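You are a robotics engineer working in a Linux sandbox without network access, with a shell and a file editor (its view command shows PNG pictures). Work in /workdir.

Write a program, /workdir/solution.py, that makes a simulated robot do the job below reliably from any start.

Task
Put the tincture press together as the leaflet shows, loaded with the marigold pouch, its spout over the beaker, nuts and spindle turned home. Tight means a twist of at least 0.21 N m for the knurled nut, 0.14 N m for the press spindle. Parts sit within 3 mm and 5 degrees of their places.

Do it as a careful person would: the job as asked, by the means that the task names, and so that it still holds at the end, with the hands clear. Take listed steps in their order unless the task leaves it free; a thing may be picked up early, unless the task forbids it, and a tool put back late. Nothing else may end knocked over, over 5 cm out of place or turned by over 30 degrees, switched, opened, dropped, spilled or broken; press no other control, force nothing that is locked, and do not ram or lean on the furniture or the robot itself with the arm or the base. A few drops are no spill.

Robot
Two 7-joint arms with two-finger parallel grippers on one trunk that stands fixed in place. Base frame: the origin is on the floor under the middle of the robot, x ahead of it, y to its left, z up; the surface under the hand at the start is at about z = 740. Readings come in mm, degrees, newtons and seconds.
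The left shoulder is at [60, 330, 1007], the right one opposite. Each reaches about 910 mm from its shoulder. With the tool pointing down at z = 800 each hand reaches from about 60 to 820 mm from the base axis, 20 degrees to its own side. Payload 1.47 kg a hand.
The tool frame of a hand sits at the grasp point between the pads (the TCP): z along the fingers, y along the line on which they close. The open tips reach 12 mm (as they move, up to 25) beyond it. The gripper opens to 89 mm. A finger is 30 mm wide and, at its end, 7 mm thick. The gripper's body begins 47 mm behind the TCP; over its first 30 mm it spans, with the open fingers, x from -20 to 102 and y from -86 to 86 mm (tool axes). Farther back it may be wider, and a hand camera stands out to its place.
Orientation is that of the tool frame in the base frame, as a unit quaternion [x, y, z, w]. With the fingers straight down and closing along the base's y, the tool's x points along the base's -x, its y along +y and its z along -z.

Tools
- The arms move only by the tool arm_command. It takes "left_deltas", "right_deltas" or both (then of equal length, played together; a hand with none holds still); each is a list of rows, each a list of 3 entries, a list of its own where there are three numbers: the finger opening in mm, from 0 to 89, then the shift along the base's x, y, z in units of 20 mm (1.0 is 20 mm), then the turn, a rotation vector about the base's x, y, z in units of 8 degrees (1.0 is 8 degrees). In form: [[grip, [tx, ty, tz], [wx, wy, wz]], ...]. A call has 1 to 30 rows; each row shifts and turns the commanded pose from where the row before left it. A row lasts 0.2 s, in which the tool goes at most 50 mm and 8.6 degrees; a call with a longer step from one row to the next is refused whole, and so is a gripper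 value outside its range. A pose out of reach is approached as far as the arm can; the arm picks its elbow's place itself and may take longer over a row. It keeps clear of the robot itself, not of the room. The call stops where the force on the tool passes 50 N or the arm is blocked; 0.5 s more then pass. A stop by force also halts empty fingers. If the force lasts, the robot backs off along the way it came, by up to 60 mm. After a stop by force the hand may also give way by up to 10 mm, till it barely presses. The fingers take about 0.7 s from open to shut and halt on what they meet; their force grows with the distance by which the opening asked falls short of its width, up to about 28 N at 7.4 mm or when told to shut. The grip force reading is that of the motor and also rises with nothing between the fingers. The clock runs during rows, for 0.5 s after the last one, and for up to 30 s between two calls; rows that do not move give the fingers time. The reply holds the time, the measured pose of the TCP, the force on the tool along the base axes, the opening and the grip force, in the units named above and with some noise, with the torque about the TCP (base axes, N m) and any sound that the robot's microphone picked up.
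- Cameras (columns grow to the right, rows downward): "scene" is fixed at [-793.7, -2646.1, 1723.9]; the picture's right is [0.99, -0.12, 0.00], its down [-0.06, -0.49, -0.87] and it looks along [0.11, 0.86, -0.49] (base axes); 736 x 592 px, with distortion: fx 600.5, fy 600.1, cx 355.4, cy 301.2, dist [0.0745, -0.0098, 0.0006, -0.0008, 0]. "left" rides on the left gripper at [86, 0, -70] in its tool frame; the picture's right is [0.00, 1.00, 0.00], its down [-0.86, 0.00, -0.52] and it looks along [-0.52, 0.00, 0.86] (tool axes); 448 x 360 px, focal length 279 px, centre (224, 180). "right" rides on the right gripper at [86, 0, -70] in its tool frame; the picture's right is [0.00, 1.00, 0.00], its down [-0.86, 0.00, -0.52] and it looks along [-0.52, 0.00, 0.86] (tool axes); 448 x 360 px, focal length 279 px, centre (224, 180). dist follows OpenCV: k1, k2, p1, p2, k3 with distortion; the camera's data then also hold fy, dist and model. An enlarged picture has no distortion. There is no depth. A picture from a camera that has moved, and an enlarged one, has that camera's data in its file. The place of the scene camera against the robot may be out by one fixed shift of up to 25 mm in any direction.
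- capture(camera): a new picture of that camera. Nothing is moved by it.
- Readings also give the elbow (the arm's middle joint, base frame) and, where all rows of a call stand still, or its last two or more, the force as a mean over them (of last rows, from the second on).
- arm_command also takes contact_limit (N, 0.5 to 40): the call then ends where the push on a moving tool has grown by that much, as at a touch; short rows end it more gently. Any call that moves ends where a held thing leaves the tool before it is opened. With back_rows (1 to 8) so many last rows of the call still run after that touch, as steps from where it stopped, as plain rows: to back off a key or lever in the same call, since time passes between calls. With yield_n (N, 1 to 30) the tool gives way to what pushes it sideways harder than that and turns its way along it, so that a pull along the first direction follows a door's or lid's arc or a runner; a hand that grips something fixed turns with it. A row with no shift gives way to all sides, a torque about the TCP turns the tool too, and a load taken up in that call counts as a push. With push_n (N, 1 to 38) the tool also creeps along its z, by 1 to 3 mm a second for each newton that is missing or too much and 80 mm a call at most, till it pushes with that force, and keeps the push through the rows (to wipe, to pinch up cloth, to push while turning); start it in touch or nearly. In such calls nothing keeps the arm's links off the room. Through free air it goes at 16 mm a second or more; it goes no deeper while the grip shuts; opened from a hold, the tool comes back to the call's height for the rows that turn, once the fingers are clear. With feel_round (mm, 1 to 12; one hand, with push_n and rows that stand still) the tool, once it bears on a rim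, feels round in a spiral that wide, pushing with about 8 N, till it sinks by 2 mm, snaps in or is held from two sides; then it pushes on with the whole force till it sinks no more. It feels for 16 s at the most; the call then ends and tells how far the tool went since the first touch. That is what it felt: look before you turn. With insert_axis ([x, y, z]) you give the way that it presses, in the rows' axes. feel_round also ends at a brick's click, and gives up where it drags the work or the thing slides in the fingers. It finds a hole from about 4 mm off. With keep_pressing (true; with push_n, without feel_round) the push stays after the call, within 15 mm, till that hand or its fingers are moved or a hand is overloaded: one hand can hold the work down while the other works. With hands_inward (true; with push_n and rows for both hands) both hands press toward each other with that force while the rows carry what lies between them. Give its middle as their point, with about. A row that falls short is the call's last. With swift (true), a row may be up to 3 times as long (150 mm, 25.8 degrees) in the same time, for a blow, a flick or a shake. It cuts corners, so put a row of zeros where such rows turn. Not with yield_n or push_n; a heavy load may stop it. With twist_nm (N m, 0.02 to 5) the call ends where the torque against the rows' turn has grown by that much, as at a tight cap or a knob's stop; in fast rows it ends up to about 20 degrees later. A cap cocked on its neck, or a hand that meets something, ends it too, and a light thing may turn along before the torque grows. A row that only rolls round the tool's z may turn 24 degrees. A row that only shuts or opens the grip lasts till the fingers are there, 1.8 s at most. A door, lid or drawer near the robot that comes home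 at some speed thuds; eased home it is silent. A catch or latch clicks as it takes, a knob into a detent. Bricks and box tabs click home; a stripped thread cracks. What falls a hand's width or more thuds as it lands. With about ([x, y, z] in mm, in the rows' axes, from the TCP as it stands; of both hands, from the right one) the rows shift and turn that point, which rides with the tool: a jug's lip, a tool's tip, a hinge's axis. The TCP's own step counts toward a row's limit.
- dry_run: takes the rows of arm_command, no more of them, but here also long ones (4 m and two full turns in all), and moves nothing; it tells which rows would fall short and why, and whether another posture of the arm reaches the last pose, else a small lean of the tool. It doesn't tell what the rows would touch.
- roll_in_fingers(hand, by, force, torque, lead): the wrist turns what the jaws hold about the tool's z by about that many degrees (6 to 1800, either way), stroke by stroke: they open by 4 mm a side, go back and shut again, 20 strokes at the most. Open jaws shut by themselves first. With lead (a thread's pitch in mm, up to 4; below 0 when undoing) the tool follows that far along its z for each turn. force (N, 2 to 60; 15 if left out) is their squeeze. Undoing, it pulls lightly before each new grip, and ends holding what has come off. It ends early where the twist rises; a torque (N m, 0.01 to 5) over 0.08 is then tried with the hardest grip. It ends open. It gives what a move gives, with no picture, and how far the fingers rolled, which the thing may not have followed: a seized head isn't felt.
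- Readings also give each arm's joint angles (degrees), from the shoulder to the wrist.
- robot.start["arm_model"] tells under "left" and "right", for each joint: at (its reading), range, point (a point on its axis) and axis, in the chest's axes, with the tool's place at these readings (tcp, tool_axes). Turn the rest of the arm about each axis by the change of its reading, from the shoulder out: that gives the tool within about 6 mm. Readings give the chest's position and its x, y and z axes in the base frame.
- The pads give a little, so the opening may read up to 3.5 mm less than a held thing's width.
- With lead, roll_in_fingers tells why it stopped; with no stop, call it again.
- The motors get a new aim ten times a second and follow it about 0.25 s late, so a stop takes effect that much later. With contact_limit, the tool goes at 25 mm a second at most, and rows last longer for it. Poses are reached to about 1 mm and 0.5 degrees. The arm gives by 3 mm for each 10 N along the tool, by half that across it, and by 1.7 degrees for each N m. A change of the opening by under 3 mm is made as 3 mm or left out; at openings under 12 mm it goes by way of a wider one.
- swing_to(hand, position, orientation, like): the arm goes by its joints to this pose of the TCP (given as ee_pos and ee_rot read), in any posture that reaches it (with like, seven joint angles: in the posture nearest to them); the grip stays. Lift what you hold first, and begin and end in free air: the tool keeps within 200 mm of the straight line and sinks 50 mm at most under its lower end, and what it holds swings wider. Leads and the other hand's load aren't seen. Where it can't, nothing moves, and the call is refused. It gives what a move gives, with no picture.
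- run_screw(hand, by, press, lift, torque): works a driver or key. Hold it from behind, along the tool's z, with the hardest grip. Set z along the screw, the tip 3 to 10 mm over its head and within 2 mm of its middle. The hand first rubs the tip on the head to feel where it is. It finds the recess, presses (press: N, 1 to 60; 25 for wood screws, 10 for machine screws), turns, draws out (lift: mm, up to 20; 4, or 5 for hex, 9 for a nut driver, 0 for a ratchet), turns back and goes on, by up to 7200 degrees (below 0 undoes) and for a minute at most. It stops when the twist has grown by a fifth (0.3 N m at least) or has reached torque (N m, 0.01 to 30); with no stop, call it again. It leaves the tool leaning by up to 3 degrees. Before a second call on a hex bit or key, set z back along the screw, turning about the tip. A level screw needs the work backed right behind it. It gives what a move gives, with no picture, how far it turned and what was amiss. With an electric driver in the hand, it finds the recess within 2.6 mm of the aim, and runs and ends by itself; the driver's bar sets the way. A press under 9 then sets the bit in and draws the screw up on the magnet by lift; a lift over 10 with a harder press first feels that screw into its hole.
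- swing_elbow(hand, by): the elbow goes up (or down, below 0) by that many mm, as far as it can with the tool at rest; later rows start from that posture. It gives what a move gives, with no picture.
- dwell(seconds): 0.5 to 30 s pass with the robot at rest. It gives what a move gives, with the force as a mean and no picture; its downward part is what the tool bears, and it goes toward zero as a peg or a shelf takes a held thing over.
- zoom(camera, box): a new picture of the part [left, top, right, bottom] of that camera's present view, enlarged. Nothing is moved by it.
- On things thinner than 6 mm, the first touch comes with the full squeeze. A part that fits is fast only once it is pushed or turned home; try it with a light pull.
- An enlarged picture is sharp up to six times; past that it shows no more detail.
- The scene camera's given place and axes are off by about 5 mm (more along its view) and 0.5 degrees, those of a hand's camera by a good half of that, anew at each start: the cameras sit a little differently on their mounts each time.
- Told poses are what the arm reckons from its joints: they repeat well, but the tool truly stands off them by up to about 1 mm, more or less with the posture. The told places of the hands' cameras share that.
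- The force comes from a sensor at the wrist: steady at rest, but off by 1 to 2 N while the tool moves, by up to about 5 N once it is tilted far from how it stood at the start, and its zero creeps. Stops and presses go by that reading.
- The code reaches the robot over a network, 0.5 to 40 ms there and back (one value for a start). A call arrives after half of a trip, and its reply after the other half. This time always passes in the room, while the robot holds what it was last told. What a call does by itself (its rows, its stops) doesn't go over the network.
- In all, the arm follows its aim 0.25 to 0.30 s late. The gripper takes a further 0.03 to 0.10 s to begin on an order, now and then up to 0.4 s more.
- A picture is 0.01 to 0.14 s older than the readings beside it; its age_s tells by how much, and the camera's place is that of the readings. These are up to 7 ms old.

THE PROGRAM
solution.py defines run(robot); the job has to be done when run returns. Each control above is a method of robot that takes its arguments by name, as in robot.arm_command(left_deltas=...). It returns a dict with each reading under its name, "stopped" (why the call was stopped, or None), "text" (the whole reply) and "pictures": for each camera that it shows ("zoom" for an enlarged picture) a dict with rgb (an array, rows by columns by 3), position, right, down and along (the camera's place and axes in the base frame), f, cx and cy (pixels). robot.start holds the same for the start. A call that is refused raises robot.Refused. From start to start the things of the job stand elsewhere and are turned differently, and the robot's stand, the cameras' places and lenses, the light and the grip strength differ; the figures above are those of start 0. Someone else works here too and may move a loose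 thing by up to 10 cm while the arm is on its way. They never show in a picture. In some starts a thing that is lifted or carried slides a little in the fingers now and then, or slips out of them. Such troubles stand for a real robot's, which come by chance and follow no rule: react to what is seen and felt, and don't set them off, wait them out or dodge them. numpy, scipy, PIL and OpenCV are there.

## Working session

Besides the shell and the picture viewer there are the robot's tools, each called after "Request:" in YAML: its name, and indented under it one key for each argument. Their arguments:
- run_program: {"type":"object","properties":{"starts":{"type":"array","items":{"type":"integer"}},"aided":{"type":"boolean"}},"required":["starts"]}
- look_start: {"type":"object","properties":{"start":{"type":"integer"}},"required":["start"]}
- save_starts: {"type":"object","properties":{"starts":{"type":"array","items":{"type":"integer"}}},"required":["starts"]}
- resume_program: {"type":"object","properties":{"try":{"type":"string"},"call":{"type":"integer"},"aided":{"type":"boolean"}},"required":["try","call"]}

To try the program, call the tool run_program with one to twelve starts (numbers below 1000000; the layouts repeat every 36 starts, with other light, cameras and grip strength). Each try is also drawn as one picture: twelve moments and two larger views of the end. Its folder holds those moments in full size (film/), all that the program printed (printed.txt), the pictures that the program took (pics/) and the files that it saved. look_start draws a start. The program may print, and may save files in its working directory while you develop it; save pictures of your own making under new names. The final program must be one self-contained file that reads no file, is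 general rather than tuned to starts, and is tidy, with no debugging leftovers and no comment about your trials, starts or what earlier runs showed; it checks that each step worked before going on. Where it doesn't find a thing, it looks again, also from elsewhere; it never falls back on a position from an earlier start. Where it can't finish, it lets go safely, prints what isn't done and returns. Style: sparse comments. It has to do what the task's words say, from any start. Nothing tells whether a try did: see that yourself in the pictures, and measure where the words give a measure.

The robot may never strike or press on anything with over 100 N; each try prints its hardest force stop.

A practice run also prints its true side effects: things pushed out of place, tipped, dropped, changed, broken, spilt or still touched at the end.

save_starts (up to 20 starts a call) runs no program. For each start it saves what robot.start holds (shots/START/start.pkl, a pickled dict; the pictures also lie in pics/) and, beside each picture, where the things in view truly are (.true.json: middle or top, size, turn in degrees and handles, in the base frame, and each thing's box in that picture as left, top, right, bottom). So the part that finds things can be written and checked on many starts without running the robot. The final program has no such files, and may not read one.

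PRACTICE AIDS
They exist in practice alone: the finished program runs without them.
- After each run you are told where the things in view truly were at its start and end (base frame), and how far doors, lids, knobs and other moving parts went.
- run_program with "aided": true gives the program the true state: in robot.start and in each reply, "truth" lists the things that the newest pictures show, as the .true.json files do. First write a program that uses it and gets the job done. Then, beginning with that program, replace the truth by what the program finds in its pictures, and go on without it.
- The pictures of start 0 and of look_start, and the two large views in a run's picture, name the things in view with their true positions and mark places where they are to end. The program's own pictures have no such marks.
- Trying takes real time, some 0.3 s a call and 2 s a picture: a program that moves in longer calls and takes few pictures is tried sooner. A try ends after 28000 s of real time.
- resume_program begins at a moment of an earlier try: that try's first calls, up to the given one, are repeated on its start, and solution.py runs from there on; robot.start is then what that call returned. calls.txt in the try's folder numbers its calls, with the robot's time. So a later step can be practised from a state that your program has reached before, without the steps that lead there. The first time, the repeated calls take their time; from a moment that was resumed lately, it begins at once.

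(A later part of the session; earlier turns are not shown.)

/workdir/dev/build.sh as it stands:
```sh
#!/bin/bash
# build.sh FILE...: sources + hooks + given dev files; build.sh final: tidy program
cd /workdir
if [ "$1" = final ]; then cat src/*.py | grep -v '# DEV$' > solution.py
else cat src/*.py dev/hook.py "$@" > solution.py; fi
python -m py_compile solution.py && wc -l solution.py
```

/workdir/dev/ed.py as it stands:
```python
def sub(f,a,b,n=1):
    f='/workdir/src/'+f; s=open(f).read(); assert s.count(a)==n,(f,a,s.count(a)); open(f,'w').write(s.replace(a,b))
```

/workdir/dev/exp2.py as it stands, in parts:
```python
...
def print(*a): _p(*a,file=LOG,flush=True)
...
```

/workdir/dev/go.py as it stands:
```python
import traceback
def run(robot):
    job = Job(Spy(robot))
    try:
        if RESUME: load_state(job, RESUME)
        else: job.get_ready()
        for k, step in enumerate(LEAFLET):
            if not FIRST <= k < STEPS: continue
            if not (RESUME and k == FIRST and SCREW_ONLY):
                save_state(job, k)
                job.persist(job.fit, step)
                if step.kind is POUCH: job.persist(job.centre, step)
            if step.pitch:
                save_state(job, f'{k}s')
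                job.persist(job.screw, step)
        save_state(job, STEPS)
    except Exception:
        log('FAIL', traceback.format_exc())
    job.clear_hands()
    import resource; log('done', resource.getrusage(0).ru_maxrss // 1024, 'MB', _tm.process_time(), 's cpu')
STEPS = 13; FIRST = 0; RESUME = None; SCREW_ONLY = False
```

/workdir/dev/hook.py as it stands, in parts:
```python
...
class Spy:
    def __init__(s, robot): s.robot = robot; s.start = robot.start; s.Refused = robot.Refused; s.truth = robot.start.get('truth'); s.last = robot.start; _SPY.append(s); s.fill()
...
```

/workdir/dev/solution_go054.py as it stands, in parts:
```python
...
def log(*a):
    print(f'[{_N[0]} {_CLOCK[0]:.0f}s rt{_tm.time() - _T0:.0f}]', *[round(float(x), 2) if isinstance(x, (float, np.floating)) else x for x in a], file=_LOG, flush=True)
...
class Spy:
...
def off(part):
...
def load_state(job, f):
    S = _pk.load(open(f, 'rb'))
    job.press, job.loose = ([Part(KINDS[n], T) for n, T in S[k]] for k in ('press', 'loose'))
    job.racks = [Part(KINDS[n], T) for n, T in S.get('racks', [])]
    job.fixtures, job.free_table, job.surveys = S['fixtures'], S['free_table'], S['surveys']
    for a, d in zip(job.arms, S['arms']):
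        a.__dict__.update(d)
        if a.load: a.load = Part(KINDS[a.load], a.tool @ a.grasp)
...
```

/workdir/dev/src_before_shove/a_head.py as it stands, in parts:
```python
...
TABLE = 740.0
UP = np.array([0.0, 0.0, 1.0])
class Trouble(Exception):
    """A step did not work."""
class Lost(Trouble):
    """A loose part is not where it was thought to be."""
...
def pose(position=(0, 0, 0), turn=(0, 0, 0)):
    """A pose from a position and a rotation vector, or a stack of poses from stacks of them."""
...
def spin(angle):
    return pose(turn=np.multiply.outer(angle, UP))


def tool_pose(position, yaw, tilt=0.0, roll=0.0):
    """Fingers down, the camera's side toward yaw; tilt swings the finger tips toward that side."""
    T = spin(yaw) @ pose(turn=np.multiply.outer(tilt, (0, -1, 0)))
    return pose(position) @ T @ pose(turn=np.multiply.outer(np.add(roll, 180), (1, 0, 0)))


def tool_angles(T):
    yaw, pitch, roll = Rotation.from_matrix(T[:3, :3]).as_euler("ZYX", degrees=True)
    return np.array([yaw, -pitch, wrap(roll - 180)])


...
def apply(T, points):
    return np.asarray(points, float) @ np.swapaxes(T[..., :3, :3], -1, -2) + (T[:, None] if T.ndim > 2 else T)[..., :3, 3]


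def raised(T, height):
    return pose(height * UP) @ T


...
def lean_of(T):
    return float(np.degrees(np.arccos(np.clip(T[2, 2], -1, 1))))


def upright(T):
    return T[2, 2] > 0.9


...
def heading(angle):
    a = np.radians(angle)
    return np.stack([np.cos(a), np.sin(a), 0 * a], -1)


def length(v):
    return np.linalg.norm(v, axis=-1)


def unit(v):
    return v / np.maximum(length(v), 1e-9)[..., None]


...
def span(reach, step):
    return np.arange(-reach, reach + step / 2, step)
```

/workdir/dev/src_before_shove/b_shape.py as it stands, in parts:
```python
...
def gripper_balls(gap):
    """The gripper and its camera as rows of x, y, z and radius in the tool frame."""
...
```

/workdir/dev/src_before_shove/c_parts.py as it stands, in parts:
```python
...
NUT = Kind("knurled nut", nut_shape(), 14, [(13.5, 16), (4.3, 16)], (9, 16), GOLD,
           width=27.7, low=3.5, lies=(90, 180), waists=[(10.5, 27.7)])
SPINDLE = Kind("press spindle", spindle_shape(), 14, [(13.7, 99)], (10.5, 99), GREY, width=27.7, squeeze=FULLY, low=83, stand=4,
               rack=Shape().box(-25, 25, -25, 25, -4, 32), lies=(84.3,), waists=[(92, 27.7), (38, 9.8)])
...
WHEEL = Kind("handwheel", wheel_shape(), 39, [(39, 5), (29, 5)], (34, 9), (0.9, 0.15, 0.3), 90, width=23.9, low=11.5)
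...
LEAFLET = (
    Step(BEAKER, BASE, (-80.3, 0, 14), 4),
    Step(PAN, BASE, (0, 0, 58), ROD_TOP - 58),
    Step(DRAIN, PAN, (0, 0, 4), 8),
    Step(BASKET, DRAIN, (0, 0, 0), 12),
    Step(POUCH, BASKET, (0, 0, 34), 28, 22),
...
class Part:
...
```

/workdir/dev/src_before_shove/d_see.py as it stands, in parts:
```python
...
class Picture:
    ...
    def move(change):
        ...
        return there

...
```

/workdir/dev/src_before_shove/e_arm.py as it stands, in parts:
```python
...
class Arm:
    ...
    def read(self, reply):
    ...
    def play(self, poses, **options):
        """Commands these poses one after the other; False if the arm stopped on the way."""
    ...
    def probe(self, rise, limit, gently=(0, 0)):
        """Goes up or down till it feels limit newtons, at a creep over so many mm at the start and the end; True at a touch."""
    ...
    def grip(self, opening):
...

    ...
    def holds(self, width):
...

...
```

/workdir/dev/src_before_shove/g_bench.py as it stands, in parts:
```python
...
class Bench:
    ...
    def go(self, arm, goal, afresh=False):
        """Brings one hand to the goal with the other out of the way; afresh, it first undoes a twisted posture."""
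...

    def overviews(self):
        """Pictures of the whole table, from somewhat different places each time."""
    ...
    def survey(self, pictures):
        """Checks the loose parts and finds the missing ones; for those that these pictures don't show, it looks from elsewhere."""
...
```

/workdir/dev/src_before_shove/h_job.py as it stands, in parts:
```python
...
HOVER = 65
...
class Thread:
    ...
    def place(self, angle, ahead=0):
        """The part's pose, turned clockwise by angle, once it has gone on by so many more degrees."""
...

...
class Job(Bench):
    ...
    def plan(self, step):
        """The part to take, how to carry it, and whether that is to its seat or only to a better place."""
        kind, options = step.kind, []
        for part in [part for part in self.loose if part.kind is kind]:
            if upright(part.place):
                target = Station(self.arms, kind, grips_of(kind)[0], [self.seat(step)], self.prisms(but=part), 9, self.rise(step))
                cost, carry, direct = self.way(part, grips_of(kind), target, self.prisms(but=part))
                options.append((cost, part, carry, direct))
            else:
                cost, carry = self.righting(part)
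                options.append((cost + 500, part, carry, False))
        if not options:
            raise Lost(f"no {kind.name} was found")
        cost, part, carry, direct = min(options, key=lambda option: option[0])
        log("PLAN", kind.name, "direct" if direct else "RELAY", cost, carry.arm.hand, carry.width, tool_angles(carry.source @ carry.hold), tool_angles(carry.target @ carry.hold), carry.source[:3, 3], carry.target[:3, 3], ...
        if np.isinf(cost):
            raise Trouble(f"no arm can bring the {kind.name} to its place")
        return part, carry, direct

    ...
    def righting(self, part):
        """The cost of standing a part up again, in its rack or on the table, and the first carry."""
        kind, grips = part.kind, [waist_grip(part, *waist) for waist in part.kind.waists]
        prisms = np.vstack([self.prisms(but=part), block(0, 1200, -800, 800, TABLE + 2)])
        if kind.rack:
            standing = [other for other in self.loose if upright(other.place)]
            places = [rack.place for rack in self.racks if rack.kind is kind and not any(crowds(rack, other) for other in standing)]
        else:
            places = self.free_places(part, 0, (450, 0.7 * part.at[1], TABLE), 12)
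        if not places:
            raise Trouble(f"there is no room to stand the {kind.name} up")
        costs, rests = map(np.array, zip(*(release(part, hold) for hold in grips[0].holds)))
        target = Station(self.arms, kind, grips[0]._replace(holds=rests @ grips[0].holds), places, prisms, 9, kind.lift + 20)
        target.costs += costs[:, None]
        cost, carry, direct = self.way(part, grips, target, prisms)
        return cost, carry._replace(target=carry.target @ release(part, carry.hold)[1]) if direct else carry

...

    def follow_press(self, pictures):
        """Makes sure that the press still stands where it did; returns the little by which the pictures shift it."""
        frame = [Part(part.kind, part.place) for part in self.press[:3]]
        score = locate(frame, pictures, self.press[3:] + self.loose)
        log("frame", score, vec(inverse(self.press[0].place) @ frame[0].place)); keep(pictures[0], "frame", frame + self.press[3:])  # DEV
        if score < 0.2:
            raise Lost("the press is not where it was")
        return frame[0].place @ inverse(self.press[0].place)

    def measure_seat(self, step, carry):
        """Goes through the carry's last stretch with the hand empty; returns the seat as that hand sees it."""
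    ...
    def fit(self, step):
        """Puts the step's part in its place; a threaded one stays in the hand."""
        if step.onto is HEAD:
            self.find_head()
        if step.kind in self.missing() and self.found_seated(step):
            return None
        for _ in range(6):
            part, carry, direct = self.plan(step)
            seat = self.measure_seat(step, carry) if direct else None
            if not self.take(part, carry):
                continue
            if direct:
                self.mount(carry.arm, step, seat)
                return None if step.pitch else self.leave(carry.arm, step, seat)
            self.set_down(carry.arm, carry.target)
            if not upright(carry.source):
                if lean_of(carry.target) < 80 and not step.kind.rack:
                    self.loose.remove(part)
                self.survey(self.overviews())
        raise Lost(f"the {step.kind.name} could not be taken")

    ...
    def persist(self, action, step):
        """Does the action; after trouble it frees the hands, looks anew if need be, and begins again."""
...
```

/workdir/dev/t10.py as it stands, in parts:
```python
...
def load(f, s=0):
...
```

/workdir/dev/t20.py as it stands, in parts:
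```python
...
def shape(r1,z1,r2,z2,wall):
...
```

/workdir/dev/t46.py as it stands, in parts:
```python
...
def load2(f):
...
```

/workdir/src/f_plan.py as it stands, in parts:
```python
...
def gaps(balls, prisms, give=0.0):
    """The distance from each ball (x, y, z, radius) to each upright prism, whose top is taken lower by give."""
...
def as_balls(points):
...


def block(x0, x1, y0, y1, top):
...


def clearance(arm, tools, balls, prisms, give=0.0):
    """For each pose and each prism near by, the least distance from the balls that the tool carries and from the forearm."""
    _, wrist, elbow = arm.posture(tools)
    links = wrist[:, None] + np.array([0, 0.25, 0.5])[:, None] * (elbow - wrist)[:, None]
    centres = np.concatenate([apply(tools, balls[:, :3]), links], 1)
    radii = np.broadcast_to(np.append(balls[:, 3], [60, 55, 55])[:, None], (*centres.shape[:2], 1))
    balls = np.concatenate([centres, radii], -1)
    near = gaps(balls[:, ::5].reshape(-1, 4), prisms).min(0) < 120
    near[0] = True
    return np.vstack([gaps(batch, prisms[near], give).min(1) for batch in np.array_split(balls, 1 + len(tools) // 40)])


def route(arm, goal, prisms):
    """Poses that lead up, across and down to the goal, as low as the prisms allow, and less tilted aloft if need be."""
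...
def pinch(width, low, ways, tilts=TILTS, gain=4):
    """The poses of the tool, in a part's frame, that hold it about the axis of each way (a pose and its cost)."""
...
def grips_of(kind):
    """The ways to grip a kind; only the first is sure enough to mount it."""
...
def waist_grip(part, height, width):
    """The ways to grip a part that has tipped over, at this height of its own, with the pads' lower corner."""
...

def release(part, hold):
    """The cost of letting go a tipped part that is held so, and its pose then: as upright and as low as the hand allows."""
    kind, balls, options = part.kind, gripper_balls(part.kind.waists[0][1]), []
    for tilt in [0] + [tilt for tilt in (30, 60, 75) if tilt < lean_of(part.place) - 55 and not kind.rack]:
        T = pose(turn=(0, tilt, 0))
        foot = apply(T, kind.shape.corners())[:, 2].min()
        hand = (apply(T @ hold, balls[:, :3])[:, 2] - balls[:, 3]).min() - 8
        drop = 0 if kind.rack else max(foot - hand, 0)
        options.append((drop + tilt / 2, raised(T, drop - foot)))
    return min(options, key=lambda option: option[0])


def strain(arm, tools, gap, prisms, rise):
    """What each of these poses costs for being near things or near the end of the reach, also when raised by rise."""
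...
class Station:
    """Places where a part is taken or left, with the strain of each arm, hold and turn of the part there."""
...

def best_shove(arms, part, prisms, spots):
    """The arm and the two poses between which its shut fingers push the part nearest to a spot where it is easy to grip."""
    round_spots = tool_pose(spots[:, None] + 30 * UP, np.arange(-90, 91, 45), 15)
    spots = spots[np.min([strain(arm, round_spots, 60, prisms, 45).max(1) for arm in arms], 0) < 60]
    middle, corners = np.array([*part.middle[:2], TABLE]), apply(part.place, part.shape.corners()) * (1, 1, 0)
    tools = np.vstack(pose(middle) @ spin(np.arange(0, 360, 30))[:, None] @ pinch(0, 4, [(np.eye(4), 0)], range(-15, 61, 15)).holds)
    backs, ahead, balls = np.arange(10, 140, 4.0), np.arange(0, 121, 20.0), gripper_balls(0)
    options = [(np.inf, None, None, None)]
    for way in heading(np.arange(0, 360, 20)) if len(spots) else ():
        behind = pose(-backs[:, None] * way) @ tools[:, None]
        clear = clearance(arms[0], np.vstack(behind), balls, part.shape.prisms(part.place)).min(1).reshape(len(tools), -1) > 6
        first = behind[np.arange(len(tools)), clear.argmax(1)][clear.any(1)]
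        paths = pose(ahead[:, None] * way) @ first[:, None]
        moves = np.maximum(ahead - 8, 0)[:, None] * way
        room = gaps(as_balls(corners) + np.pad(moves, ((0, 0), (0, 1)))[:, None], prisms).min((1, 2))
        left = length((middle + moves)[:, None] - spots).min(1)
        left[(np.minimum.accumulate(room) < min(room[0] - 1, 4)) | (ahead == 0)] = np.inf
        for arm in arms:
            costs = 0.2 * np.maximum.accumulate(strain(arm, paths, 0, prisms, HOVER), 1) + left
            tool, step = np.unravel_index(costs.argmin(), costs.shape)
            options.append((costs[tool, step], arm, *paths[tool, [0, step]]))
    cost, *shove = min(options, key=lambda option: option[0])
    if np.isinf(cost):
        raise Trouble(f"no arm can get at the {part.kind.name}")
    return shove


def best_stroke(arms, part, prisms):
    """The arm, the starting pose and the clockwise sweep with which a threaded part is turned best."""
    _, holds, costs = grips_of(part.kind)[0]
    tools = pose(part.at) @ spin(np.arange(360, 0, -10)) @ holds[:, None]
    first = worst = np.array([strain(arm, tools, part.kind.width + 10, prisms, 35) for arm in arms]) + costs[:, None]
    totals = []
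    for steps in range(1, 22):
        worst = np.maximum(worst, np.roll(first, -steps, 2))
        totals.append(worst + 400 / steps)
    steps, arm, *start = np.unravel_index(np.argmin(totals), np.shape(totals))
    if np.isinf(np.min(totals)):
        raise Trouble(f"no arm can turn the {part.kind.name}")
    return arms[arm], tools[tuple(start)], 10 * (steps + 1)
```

```bash
cd /workdir && cp dev/src_before_shove/f_plan.py src/f_plan.py && cd dev && python - <<'EOF'
from ed import sub
sub('f_plan.py', '''def release(part, hold):''', '''def grips_on(part):
    """The ways to grip a part as it stands or lies."""
    return grips_of(part.kind) if upright(part.place) else [waist_grip(part, *waist) for waist in part.kind.waists]


def release(part, hold):''')
sub('f_plan.py', '''def clearance(arm, tools''', '''TABLE_TOP = block(0, 1200, -800, 800, TABLE + 2)


def clearance(arm, tools''')
sub('f_plan.py', '''def best_stroke(arms, part, prisms):''', '''def best_shove(arms, part, prisms, spots):
    """The arm, the starting pose and the shift with which shut fingers push a part toward the roomiest of the spots."""
    all_round = tool_pose(spots[:, None] + 30 * UP, span(90, 45), 15)
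    spots = spots[np.min([strain(arm, all_round, 60, prisms, 45).max(1) for arm in arms], 0) < 60]
    middle, corners = np.array([*part.middle[:2], TABLE]), apply(part.place, part.shape.corners()) * (1, 1, 0)
    tips = pinch(0, 4, [(spin(yaw), 0) for yaw in range(0, 360, 30)], range(-15, 61, 15))
    options = [(np.inf, None, None, None)]
    for way in heading(np.arange(0, 360, 20)) if len(spots) else ():
        behind = pose(middle - np.outer(np.arange(10, 140, 4), way)) @ tips.holds[:, None]
        clear = clearance(arms[0], np.vstack(behind), gripper_balls(0), part.shape.prisms(part.place)).reshape(behind.shape[:2]) > 6
        firsts, shifts = behind[np.arange(len(behind)), clear.argmax(1)], np.outer(np.arange(0, 121, 20), way)
        moves = pose(np.maximum(length(shifts) - 8, 0)[:, None] * way)
        room = np.array([gaps(as_balls(points), prisms).min() for points in apply(moves, corners)])
        ends = [Station(arms, part.kind, grip, moves @ part.place, np.vstack([prisms, TABLE_TOP])) for grip in grips_on(part)]
        after = np.min([end.costs.min((0, 1)).reshape(len(moves), -1).min(1) for end in ends], 0)
        after = np.minimum(after, 150) + length(apply(moves, middle[None]) - spots).min(1)
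        after[(np.minimum.accumulate(room) < min(room[0] - 1, 4)) | (length(shifts) == 0)] = np.inf
        for arm in arms:
            costs = after + 0.2 * np.maximum.accumulate(strain(arm, pose(shifts) @ firsts[:, None], 0, prisms, 65), 1)
            first, shift = np.unravel_index(costs.argmin(), costs.shape)
            options.append((costs.min(), arm, firsts[first], shifts[shift]))
    cost, *shove = min(options, key=lambda option: option[0])
    if np.isinf(cost):
        raise Trouble(f"no arm can get at the {part.kind.name}")
    return shove


def best_stroke(arms, part, prisms):''')
sub('h_job.py', '''        """The part to take, how to carry it, and whether that is to its seat or only to a better place."""''',
 '''        """The part to take, how to carry it (if it can be), and whether that is to its seat or only to a better place."""''')
sub('h_job.py', '''        if np.isinf(cost):
            raise Trouble(f"no arm can bring the {kind.name} to its place")
        return part, carry, direct
''', '''        return part, carry if np.isfinite(cost) else None, direct
''')
sub('h_job.py', '''        kind, grips = part.kind, [waist_grip(part, *waist) for waist in part.kind.waists]
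        prisms = np.vstack([self.prisms(but=part), block(0, 1200, -800, 800, TABLE + 2)])
''', '''        kind, grips, prisms = part.kind, grips_on(part), np.vstack([self.prisms(but=part), TABLE_TOP])
''')
sub('h_job.py', '''    def follow_press(self, pictures):''', '''    def shove(self, part):
        """Pushes a part that can't be carried from where it is to a freer place."""
        if part.kind.rack and upright(part.place):
            raise Trouble(f"no arm can bring the {part.kind.name} to its place")
        arm, first, shift = best_shove(self.arms, part, self.prisms(but=part), self.free_table[self.free_table[:, 3] > 70, :3])
        log("SHOVE", arm.hand, tool_angles(first), first[:3, 3], shift, off(part))  # DEV
        arm.grip(0)
        self.go(arm, raised(first, HOVER), afresh=True)
        self.loose.remove(part)
        if arm.probe(-HOVER, 3, (0, 8)):
            arm.move([raised(arm.aim, 1)])
        first = arm.aim
        arm.play([pose(share * shift) @ first for share in np.linspace(0, 1, 25)], contact_limit=6)
        log("  shoved", first[:3, 3], arm.tool[:3, 3], arm.stopped, arm.force)  # DEV
        arm.move([first, raised(first, HOVER)])

    def follow_press(self, pictures):''')
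sub('h_job.py', '''            seat = self.measure_seat(step, carry) if direct else None
''', '''            if not carry:
                self.shove(part)
                raise Lost(f"the {step.kind.name} had to be pushed to a freer place")
            seat = self.measure_seat(step, carry) if direct else None
''')
EOF
cat > t50.py <<'EOF'
from t46 import *
cases=sum((pickle.load(open(f'/workdir/dev/stuck{k}.pkl','rb')) for k in (1,2)),[])
res=collections.defaultdict(collections.Counter); t0=time.time(); slow=0
for f,k,T in cases[int(sys.argv[1])::2]:
    st=LEAFLET[k]
    if st.kind.rack or time.time()-t0>480: continue
    job=load2(f); part=[p for p in job.loose if p.kind is st.kind][0]; part.place=T; out='limit'
    job.loose=[p for p in job.loose if p.kind is not st.kind or p is part]
    for n in range(4):
        t1=time.time()
        try: arm,a,d=best_shove(job.arms,part,job.prisms(but=part),job.free_table[job.free_table[:,3]>70,:3])
        except Trouble: out='noshove'; break
        slow=max(slow,time.time()-t1)
        arm.aim=arm.rest; arm.gap=arm.opening=0
        try: route(arm,raised(a,HOVER),job.prisms())
        except Trouble: out='noroute'; break
        part.place=pose(d-8*unit(d))@part.place
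        if job.plan(st)[1]: out='ok'; break
    res[st.kind.name,round(lean_of(T))][out]+=1; res['all'][out]+=1
for k in res: print('  ',k,dict(sorted(res[k].items())))
print(slow)
EOF
export OMP_NUM_THREADS=1; (python t50.py 0 > /tmp/o1.txt 2>&1 &) ; timeout 570 python t50.py 1 > /tmp/o2.txt 2>&1; sleep 30; cat /tmp/o1.txt /tmp/o2.txt; cat e13.py
```

```text
Traceback (most recent call last):
  File "/workdir/dev/t50.py", line 11, in <module>
    try: arm,a,d=best_shove(job.arms,part,job.prisms(but=part),job.free_table[job.free_table[:,3]>70,:3])
                 ~~~~~~~~~~^^^^^^^^^^^^^^^^^^^^^^^^^^^^^^^^^^^^^^^^^^^^^^^^^^^^^^^^^^^^^^^^^^^^^^^^^^^^^^
  File "/workdir/src/f_plan.py", line 163, in best_shove
    clear = clearance(arms[0], np.vstack(behind), gripper_balls(0), part.shape.prisms(part.place)).reshape(behind.shape[:2]) > 6
            ~~~~~~~~~~~~~~~~~~~~~~~~~~~~~~~~~~~~~~~~~~~~~~~~~~~~~~~~~~~~~~~~~~~~~~~~~~~~~~~~~~~~~~~~~~~~~~^^^^^^^^^^^^^^^^^^
ValueError: cannot reshape array of size 4752 into shape (72,33)
Traceback (most recent call last):
  File "/workdir/dev/t50.py", line 11, in <module>
    try: arm,a,d=best_shove(job.arms,part,job.prisms(but=part),job.free_table[job.free_table[:,3]>70,:3])
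                 ~~~~~~~~~~^^^^^^^^^^^^^^^^^^^^^^^^^^^^^^^^^^^^^^^^^^^^^^^^^^^^^^^^^^^^^^^^^^^^^^^^^^^^^^
  File "/workdir/src/f_plan.py", line 163, in best_shove
    clear = clearance(arms[0], np.vstack(behind), gripper_balls(0), part.shape.prisms(part.place)).reshape(behind.shape[:2]) > 6
            ~~~~~~~~~~~~~~~~~~~~~~~~~~~~~~~~~~~~~~~~~~~~~~~~~~~~~~~~~~~~~~~~~~~~~~~~~~~~~~~~~~~~~~~~~~~~~~^^^^^^^^^^^^^^^^^^
ValueError: cannot reshape array of size 4752 into shape (72,33)
import traceback
LIMIT = 900
def run(robot):
    job = Job(Spy(robot))
    try:
        job.get_ready()
        job.dropped.add(BEAKER)
        for step in LEAFLET[:1]: job.carry_out(step)
    except Exception:
        log('FAIL', traceback.format_exc())
    job.clear_hands()
```

```bash
cd /workdir/dev && python - <<'EOF'
from ed import sub
sub('f_plan.py', '''        clear = clearance(arms[0], np.vstack(behind), gripper_balls(0), part.shape.prisms(part.place)).reshape(behind.shape[:2]) > 6
        firsts, shifts = behind[np.arange(len(behind)), clear.argmax(1)], np.outer(np.arange(0, 121, 20), way)
''', '''        clear = clearance(arms[0], np.vstack(behind), gripper_balls(0), part.shape.prisms(part.place)).min(1) > 6
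        clear = clear.reshape(len(behind), -1)
        firsts, shifts = behind[clear & (clear.cumsum(1) == 1)], np.outer(np.arange(0, 121, 20), way)
''')
EOF
export OMP_NUM_THREADS=1; (python t50.py 0 > /tmp/o1.txt 2>&1 &) ; timeout 560 python t50.py 1 > /tmp/o2.txt 2>&1; sleep 15; cat /tmp/o1.txt /tmp/o2.txt
```

```text
   ('marigold pouch', 90) {'limit': 2, 'ok': 5}
   all {'limit': 5, 'noshove': 25, 'ok': 29}
   ('marigold pouch', 0) {'limit': 1, 'noshove': 2}
   ('drain plate', 90) {'limit': 1, 'noshove': 3, 'ok': 1}
   ('drain plate', 0) {'noshove': 1, 'ok': 1}
   ('beaker', 90) {'ok': 4}
   ('knurled nut', 90) {'limit': 1, 'noshove': 10, 'ok': 8}
   ('press basket', 90) {'ok': 7}
   ('crossbar', 0) {'noshove': 1}
   ('drain plate', 180) {'noshove': 4, 'ok': 1}
   ('knurled nut', 0) {'noshove': 3, 'ok': 1}
   ('pressing plate', 131) {'ok': 1}
   ('knurled nut', 180) {'noshove': 1}
2.956199884414673
   ('drain plate', 180) {'noshove': 1, 'ok': 1}
   all {'limit': 8, 'noshove': 22, 'ok': 30}
   ('marigold pouch', 0) {'limit': 1, 'noshove': 2}
   ('pressing plate', 131) {'noshove': 2, 'ok': 3}
   ('drain plate', 0) {'noshove': 2, 'ok': 1}
   ('knurled nut', 90) {'limit': 2, 'noshove': 3, 'ok': 6}
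   ('beaker', 90) {'ok': 6}
   ('knurled nut', 0) {'noshove': 5}
   ('knurled nut', 180) {'noshove': 1, 'ok': 1}
   ('drain plate', 90) {'limit': 1, 'noshove': 5, 'ok': 4}
   ('press basket', 90) {'limit': 2, 'ok': 7}
   ('crossbar', 0) {'noshove': 1}
   ('marigold pouch', 90) {'limit': 2, 'ok': 1}
10.088160753250122
```

```bash
cd /workdir && sed 's/^STEPS = 13/STEPS = 0/' dev/go.py > dev/go0.py && dev/build.sh dev/go0.py
```

```text
2034 solution.py
```

Request:
run_program:
  starts: [230]
  aided: true

```text
start 230: the program ran to its end; ended at 91 s after 107 calls; force stops 0; side effects: none; picture: runs/058_start230/film.png
truly, at the start (base frame, mm): small beaker middle [575.0, -248.0, 759.0], turned -41.0 degrees; juice pan middle [464.0, 257.0, 750.0], turned 167.0 degrees; drain plate middle [747.0, 45.0, 746.0], turned 134.0 degrees; press basket middle [586.0, 404.0, 771.0], turned 70.0 degrees; marigold pouch middle [681.0, 273.0, 761.0], turned 74.0 degrees; pressing plate middle [395.0, -85.0, 752.0], turned 12.0 degrees; spacer tube middle [638.0, -205.0, 804.0], turned -90.0 degrees; spacer tube middle [638.0, -260.0, 804.0], turned -90.0 degrees; crossbar middle [757.0, -233.0, 752.0], turned -92.0 degrees; handwheel middle [451.0, -396.0, 750.0], turned 28.0 degrees; knurled nut middle [492.0, -280.0, 748.0], turned 2.0 degrees; knurled nut middle [571.0, -369.0, 748.0], turned -92.0 degrees; press spindle middle [638.0, -330.0, 802.0], turned -90.0 degrees; press base middle [576.0, -30.0, 846.0], turned -90.0 degrees
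truly, at the end (base frame, mm): small beaker middle [575.0, -248.0, 759.0], turned -41.0 degrees; juice pan middle [464.0, 257.0, 750.0], turned 167.0 degrees; drain plate middle [747.0, 45.0, 746.0], turned 134.0 degrees; press basket middle [586.0, 404.0, 771.0], turned 70.0 degrees; marigold pouch middle [681.0, 273.0, 761.0], turned 74.0 degrees; pressing plate middle [395.0, -85.0, 752.0], turned 12.0 degrees; spacer tube middle [638.0, -205.0, 804.0], turned -90.0 degrees; spacer tube middle [638.0, -260.0, 804.0], turned -90.0 degrees; crossbar middle [757.0, -233.0, 752.0], turned -92.0 degrees; handwheel middle [451.0, -396.0, 750.0], turned 28.0 degrees; knurled nut middle [492.0, -280.0, 748.0], turned 2.0 degrees; knurled nut middle [571.0, -369.0, 748.0], turned -92.0 degrees; press spindle middle [638.0, -330.0, 802.0], turned -90.0 degrees
```

```bash
cd /workdir && cat > dev/e14.py <<'EOF'
import traceback, glob
LIMIT = 1500
def run(robot):
    job = Job(Spy(robot))
    try:
        load_state(job, glob.glob('/workdir/runs/058_start230/state_0_*')[0])
        for arm in job.arms: arm.read(robot.start); arm.aim = arm.tool; arm.opening = arm.gap
        for st in LEAFLET[:10]: job.press.append(Part(st.kind, raised(job.seat(st), -st.sink)))
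        job.loose = [p for p in job.loose if p.kind in (WHEEL, SPINDLE)]
        job.dropped.add(NUT)
        job.survey(job.overviews())
        job.persist(job.fit, LEAFLET[10])
    except Exception:
        log('FAIL', traceback.format_exc())
EOF
dev/build.sh dev/e14.py
```

```text
2027 solution.py
```

Request:
resume_program:
  try: "057_start230"
  call: 978
  aided: true

```text
start 230: the program crashed; ended at 1128 s after 0 calls; force stops 0; side effects: none; picture: runs/059_start230/film.png
truly, at the start (base frame, mm): small beaker middle [575.0, -248.0, 759.0], turned -41.0 degrees; juice pan middle [464.0, 257.0, 750.0], turned 167.0 degrees; drain plate middle [747.0, 45.0, 746.0], turned 134.0 degrees; press basket middle [586.0, 404.0, 771.0], turned 70.0 degrees; marigold pouch middle [681.0, 273.0, 761.0], turned 74.0 degrees; pressing plate middle [395.0, -85.0, 752.0], turned 12.0 degrees; spacer tube middle [638.0, -205.0, 804.0], turned -90.0 degrees; spacer tube middle [638.0, -260.0, 804.0], turned -90.0 degrees; crossbar middle [757.0, -233.0, 752.0], turned -92.0 degrees; handwheel middle [451.0, -396.0, 750.0], turned 28.0 degrees; knurled nut middle [492.0, -280.0, 748.0], turned 2.0 degrees; knurled nut middle [571.0, -369.0, 748.0], turned -92.0 degrees; press spindle middle [638.0, -330.0, 802.0], turned -90.0 degrees; press base middle [576.0, -30.0, 846.0], turned -90.0 degrees
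truly, at the end (base frame, mm): small beaker middle [527.0, -31.0, 773.0], turned -47.0 degrees; juice pan middle [597.0, -30.0, 808.0], turned -90.0 degrees; drain plate middle [608.0, -30.0, 808.0], turned -165.0 degrees; press basket middle [609.0, -30.0, 833.0], turned 62.0 degrees; marigold pouch middle [609.0, -29.0, 835.0], turned 82.0 degrees; pressing plate middle [610.0, -30.0, 868.0], turned 3.0 degrees; spacer tube middle [607.0, -102.0, 859.0], turned -108.0 degrees; spacer tube middle [608.0, 43.0, 859.0], turned -160.0 degrees; crossbar middle [608.0, -30.0, 927.0], turned -90.0 degrees; handwheel middle [451.0, -396.0, 750.0], turned 28.0 degrees; knurled nut middle [608.0, 42.0, 939.0], turned 117.0 degrees; knurled nut middle [644.0, -147.0, 754.0], turned -21.0 degrees; press spindle middle [638.0, -330.0, 802.0], turned -90.0 degrees
Traceback (most recent call last):
  File "solution.py", line 2017, in run
    job = Job(Spy(robot))
              ~~~^^^^^^^
  File "solution.py", line 1955, in __init__
    def __init__(s, robot): s.robot = robot; s.start = robot.start; s.Refused = robot.Refused; s.truth = robot.start.get('truth'); s.last = robot.start; _SPY.append(s); s.fill()
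                                                                                                                                                                         ~~~~~~^^
  File "solution.py", line 1959, in fill
    s.start = {**{k: v for k, v in old.items() if k != 'pictures'}, **s.start, 'pictures': {h: s.capture(camera=h)['pictures'][h] for h in ('left', 'right')}}
                                                                                               ~~~~~~~~~^^^^^^^^^^
  File "solution.py", line 1962, in call
    if _tm.time() - _T0 > LIMIT: raise RuntimeError('dev time limit')
                                 ^^^^^^^^^^^^^^^^^^^^^^^^^^^^^^^^^^^^
RuntimeError: dev time limit
```

```bash
cd /workdir && cut -c1-220 runs/059_start230/log.txt | head -70
```

```text
(no output)
```

```bash
cd /workdir && sed -i 's/^def run(robot):\n    job/&/' dev/e14.py && python - <<'EOF'
s=open('/workdir/dev/hook.py').read()
if 'globals().update(_T0' not in s:
    s=s.replace("def __init__(s, robot): s.robot = robot;","def __init__(s, robot): globals().update(_T0=_tm.time()); s.robot = robot;")
open('/workdir/dev/hook.py','w').write(s)
EOF
dev/build.sh dev/e14.py
```

```text
2027 solution.py
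```

Request:
resume_program:
  try: "057_start230"
  call: 978
  aided: true

```text
start 230: the program ran to its end; ended at 1333 s after 242 calls; force stops 0; side effects: press nut1 is still touched; picture: runs/060_start230/film.png
truly, at the start (base frame, mm): small beaker middle [575.0, -248.0, 759.0], turned -41.0 degrees; juice pan middle [464.0, 257.0, 750.0], turned 167.0 degrees; drain plate middle [747.0, 45.0, 746.0], turned 134.0 degrees; press basket middle [586.0, 404.0, 771.0], turned 70.0 degrees; marigold pouch middle [681.0, 273.0, 761.0], turned 74.0 degrees; pressing plate middle [395.0, -85.0, 752.0], turned 12.0 degrees; spacer tube middle [638.0, -205.0, 804.0], turned -90.0 degrees; spacer tube middle [638.0, -260.0, 804.0], turned -90.0 degrees; crossbar middle [757.0, -233.0, 752.0], turned -92.0 degrees; handwheel middle [451.0, -396.0, 750.0], turned 28.0 degrees; knurled nut middle [492.0, -280.0, 748.0], turned 2.0 degrees; knurled nut middle [571.0, -369.0, 748.0], turned -92.0 degrees; press spindle middle [638.0, -330.0, 802.0], turned -90.0 degrees; press base middle [576.0, -30.0, 846.0], turned -90.0 degrees
truly, at the end (base frame, mm): small beaker middle [527.0, -31.0, 773.0], turned -47.0 degrees; juice pan middle [597.0, -30.0, 808.0], turned -90.0 degrees; press basket middle [609.0, -30.0, 833.0], turned 62.0 degrees; pressing plate middle [610.0, -30.0, 868.0], turned 3.0 degrees; spacer tube middle [607.0, -102.0, 859.0], turned -108.0 degrees; spacer tube middle [608.0, 43.0, 859.0], turned -160.0 degrees; crossbar middle [608.0, -30.0, 927.0], turned -90.0 degrees; handwheel middle [451.0, -396.0, 750.0], turned 28.0 degrees; knurled nut middle [608.0, 42.0, 939.0], turned 117.0 degrees; knurled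 nut middle [608.0, -102.0, 946.0], turned 64.0 degrees; press spindle middle [638.0, -330.0, 802.0], turned -90.0 degrees; press base middle [576.0, -30.0, 846.0], turned -90.0 degrees; leaflet middle [906.0, -12.0, 873.0], turned -91.0 degrees
Setback: the knurled nut had to be pushed to a freer place.
```

```bash
cd /workdir && cut -c1-220 $(ls -d runs/*_start230 | tail -1)/log.txt | head -70
```

```text
[64 1162s rt35] spotted knurled nut 0.58 [ 646.44 -140.88  753.5 ] -109.55 90.0
[64 1162s rt35] SURVEY missing [] odd {'knurled nut': ([644.0, -147.0, 754.0], 90, -21.0)}
[64 1162s rt36] PLAN knurled nut RELAY inf left 27.7 [-109.55  -30.      0.  ] [10. 60.  0.] [ 646.44 -140.88  753.5 ] [ 500.   -180.    761.38] 90.0 0.0
[64 1162s rt38] SHOVE left [30. 60.  0.] [ 595.82 -146.03  769.1 ] [18.79 -6.84  0.  ] LYING err [-0.2 -1.4 -0.5] tilt 90/90.0 yaw -21.0/-110 centre [644.0, -147.0, 754.0]
[72 1192s rt59]   shoved [ 595.8 -145.9  769.1] [ 614.7 -152.2  769.5] None [ 0.   0.2 -1.4]
[73 1194s rt60] TROUBLE Lost('the knurled nut had to be pushed to a freer place') [array([ 595.2, -145.9,  834.1]), array([ 340. , -410.3, 1129.8])] [([608.0, 42.0, 939.0], 0), ([651.0, -150.0, 754.0], 90)]
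[136 1234s rt102] spotted knurled nut 0.65 [ 652.82 -142.19  753.5 ] -103.1 90.0
[136 1234s rt102] SURVEY missing [] odd {'knurled nut': ([651.0, -150.0, 754.0], 90, -21.0)}
[136 1234s rt103] PLAN knurled nut RELAY 568.45 right 27.7 [76.9 30.   0. ] [110. -30.   0.] [ 652.82 -142.19  753.5 ] [420.    20.   757.37] 90.0 30.0
[140 1243s rt109] hover knurled nut 0.53 [ 1.13 -1.93  0.  ] LYING err [ 0.1 -1.6 -0.5] tilt 90/90.0 yaw -21.0/-111 centre [651.0, -150.0, 754.0]
[140 1243s rt109] lies [(0.53, 90), (0.33, 0), (0.33, 180)]
[143 1248s rt113] low 0.47 [0.18 0.16 0.  ] LYING err [ 0.2 -1.4 -0.5] tilt 90/90.0 yaw -21.0/-111 centre [651.0, -150.0, 754.0]
[144 1249s rt114] grip 27.5 19.1 [ 0.71  0.65 -0.08] grasp [-0.11  0.   -0.16] y 0.4
[146 1252s rt118] load knurled nut 0.45 0.38 0.41 [ 0.28 -0.5   0.04 -0.   -0.19 -0.  ] LYING err [ 0.6 -1.3  0. ] tilt 90/90.2 yaw -21.0/-111 centre [651.0, -151.0, 799.0]
[149 1257s rt124] load knurled nut 0.59 0.6 0.57 [ 0.39  0.45  0.14 -0.02 -0.22 -0.  ] LYING err [ 0.8 -1.1  1.4] tilt 30/30.0 yaw 72.0/-70 centre [420.0, 18.0, 823.0]
[213 1295s rt166] spotted knurled nut 0.8 [416.87  21.68 740.  ] 0.0 0.0
[213 1295s rt166] SURVEY missing [] odd {'knurled nut': ([420.0, 17.0, 758.0], 30, 72.0)}
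[213 1295s rt167] PLAN knurled nut direct 9.06 right 27.7 [40. -0.  0.] [20.01 -0.    0.  ] [416.87  21.68 740.  ] [ 607.6  -101.21  938.59] 0.0 0.0
[218 1302s rt172] frame 0.55 [ 0.75 -1.25  0.    0.    0.    0.23]
[221 1304s rt174] seat 0.79 [-0.06  0.07 -0.25  0.    0.    0.  ] [ 608.58 -102.39  938.33] 0.0 
[227 1313s rt180] hover knurled nut 0.81 [ 0.3  -0.17  0.  ] ERR [ 0.2 -0.5  0. ] yaw 79.0 tilt 0/0.0 true [417.  22. 740.]
[227 1313s rt181] lies [(0.81, 0), (0.42, 90), (0.61, 180)]
[230 1318s rt185] low 0.82 [0.29 0.39 0.  ] ERR [ 0.5 -0.1  0. ] yaw 79.0 tilt 0/0.0 true [417.  22. 740.]
[231 1319s rt186] grip 27.5 18.7 [0.43 0.26 0.17] grasp [-0.3  0.   0.6] y -0.14
[233 1322s rt189] load knurled nut 0.82 0.82 0.82 [ 0.08  0.01  0.05 -0.04  0.03 -0.  ] ERR [-0.  -0.8 -0.4] yaw 79.0 tilt 0/0.4 true [417.  22. 785.]
[236 1325s rt192] frame 0.52 [-0.63  0.09  0.    0.    0.    0.22]
[237 1325s rt193] load knurled nut 0.8 0.8 0.8 [ 0.13  0.01  0.02 -0.03 -0.03  0.  ] ERR [ 0.2 -0.7 -0.2] yaw 62.0 tilt 0/0.3 true [ 561. -119.  977.]
[241 1329s rt198]   entry (0, 0) [-0.08 -0.08  0.19  0.1   0.32  0.04] ERR [ 0.5 -0.5 -0.6] yaw 62.0 tilt 0/0.3 true [ 608. -102.  957.]
[242 1333s rt208]   down -0.31 True [-0.36  0.5   1.23] [-0.35  0.2 ]
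```

```bash
cd /workdir && ls dev/e*.py; cat dev/e12.py; echo ----; cat dev/e11.py
```

```text
dev/e1.py
dev/e10.py
dev/e11.py
dev/e12.py
dev/e13.py
dev/e14.py
dev/e2.py
dev/e3.py
dev/e4.py
dev/e5.py
dev/e6.py
dev/e7.py
dev/e8.py
dev/e9.py
dev/ed.py
dev/exp.py
dev/exp2.py
import traceback
LIMIT = 3300
def run(robot):
    job = Job(Spy(robot))
    try:
        job.get_ready()
        for step in LEAFLET[:5]: job.persist(job.fit, step)
        save_state(job, 5)
        pouch = job.press[-1]; pan = next(p for p in job.press if p.kind is PAN)
        station = Station(job.arms, POUCH, pinch(0, 42.3, [(np.eye(4), 0)]), [pouch.place], job.prisms(but=pouch), 0, HOVER)
        carry = best_carry(station, station); arm = carry.arm; hold = pose(-pouch.at) @ carry.source @ carry.hold
        log('HOLD', arm.hand, carry.cost, tool_angles(hold))
        rng = np.random.default_rng(int(pouch.at[0]))
        def look():
            job.go(arm, stood_back(pose(pan.at * (1, 1, 0) + (pouch.at[2] + HOVER) * UP) @ hold)); arm.grip(0)
            pictures = [arm.close_up(np.vstack([pan.outline(3), pouch.outline(3)]))]
            s = [locate([p], pictures, job.parts(), 3) for p in (pan, pouch)]
            keep(pictures[0], 'centre', [pan, pouch])
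            log('LOOK', np.array(s), (pouch.at - pan.at)[:2], off(pouch), off(pan), truth_of(BASKET))
            return (pouch.at - pan.at) * (1, 1, 0)
        miss = look()
        for k in range(16):
            goal = 2.2 * heading(rng.uniform(0, 360)) * (k % 2)
            limit = ('d1', 'd2', 'p2', 'p4')[k // 2 % 4]
            arm.move([raised(pose(pouch.at) @ hold, 20)]); arm.tare()
            touched = arm.probe(-24, 2, (0, 8)); opt = {}
            if limit[0] == 'd': arm.play([raised(arm.aim, -int(limit[1]))] * 3)
            else: opt = dict(push_n=int(limit[1])); arm.play([arm.aim] * 5, **opt)
            f0 = arm.force - arm.free_force; t0 = arm.tool[:3, 3].copy()
            shift = goal - miss
            arm.play([pose(shift * f) @ arm.aim for f in (0.33, 0.67, 1, 1, 1, 1)], **opt); f1 = arm.force - arm.free_force; t1 = arm.tool[:3, 3].copy()
            arm.move([raised(arm.aim, 20)])
            new = look()
            log('DRAG', limit, touched, 'z', t0[2] - (pose(pouch.at) @ hold)[2, 3], 'asked', shift[:2], 'tool', (t1 - t0)[:2], 'moved', (new - miss)[:2], f0, f1)
            miss = new
    except Exception:
        log('FAIL', traceback.format_exc())
    job.clear_hands()
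----
import traceback
LIMIT = 3300
def run(robot):
    job = Job(Spy(robot))
    try:
        job.get_ready()
        def true():
            arm.capture(); return np.array(truth_of(POUCH)[0][0]), truth_of(POUCH)[0][1]
        def steps(seq):
            for g in seq: arm.grip(g); gs.append((arm.gap, round(arm.force[2] - arm.free_force[2], 1)))
        plans = dict(A=lambda: steps([41.5, 44.5, 47.5, 55.5]), B=lambda: steps([46.5, 49.5, 55.5]), C=lambda: steps([46.5, 55.5]), D=lambda: steps([55.5]))
        part = next(p for p in job.loose if p.kind is POUCH); home = part.at.copy()
        rng = np.random.default_rng(int(home[0]))
        for k in range(16):
            try:
                part = next(p for p in job.loose if p.kind is POUCH)
                st = Station(job.arms, POUCH, grips_of(POUCH)[0], [part.place], job.prisms(but=part)); st.costs = st.costs + rng.uniform(0, 4, st.costs.shape); carry = best_carry(st, st)
                arm = carry.arm
                if not job.take(part, carry): continue
                place = pose(home - arm.source[:3, 3]) @ arm.source
                arm.move([raised(place, 22) @ inverse(arm.grasp)])
                before, _ = true(); tool = arm.tool; seen = arm.load.at.copy(); arm.tare()
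                arm.load = None; gs = []; g0 = arm.gap; name = 'ABCD'[k % 4]
                plans[name]()
                arm.move([raised(arm.aim, 50)])
                after, tilt = true()
                part.place = pose((*after[:2], TABLE)); job.loose.append(part)
                locate([part], [arm.close_up(part.outline(8))], job.parts(but=part), 3)
                R = spin(yaw_of(tool))[:3, :3]
                log('DROP', name, ((after - before) @ R)[:2], ((part.at - seen) @ R)[:2], 'tilt', tilt, round(tool_angles(tool)[1]), g0, [(float(a), float(b)) for a, b in gs])
            except Trouble as e:
                log('TROUBLE', repr(e))
                for a in job.arms: job.withdraw(a)
                job.survey(job.overviews())
        for step in LEAFLET[:5]: job.persist(job.fit, step)
        log('AXIS', job.press[0].at, off(job.press[0]))
    except Exception:
        log('FAIL', traceback.format_exc())
    job.clear_hands()
```

```bash
cd /workdir && cat dev/build.sh && wc -l dev/src/* && dev/build.sh final && wc -l solution.py && grep -n "DEV\|open(\|pickle\|truth" solution.py | head
```

```text
#!/bin/bash
# build.sh FILE...: sources + hooks + given dev files; build.sh final: tidy program
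cd /workdir
if [ "$1" = final ]; then cat src/*.py | grep -v '# DEV$' > solution.py
else cat src/*.py dev/hook.py "$@" > solution.py; fi
python -m py_compile solution.py && wc -l solution.pywc: 'dev/src/*': No such file or directory
```

```bash
cd /workdir && cat dev/src/h_job.py
```

```text
cat: dev/src/h_job.py: No such file or directory
```

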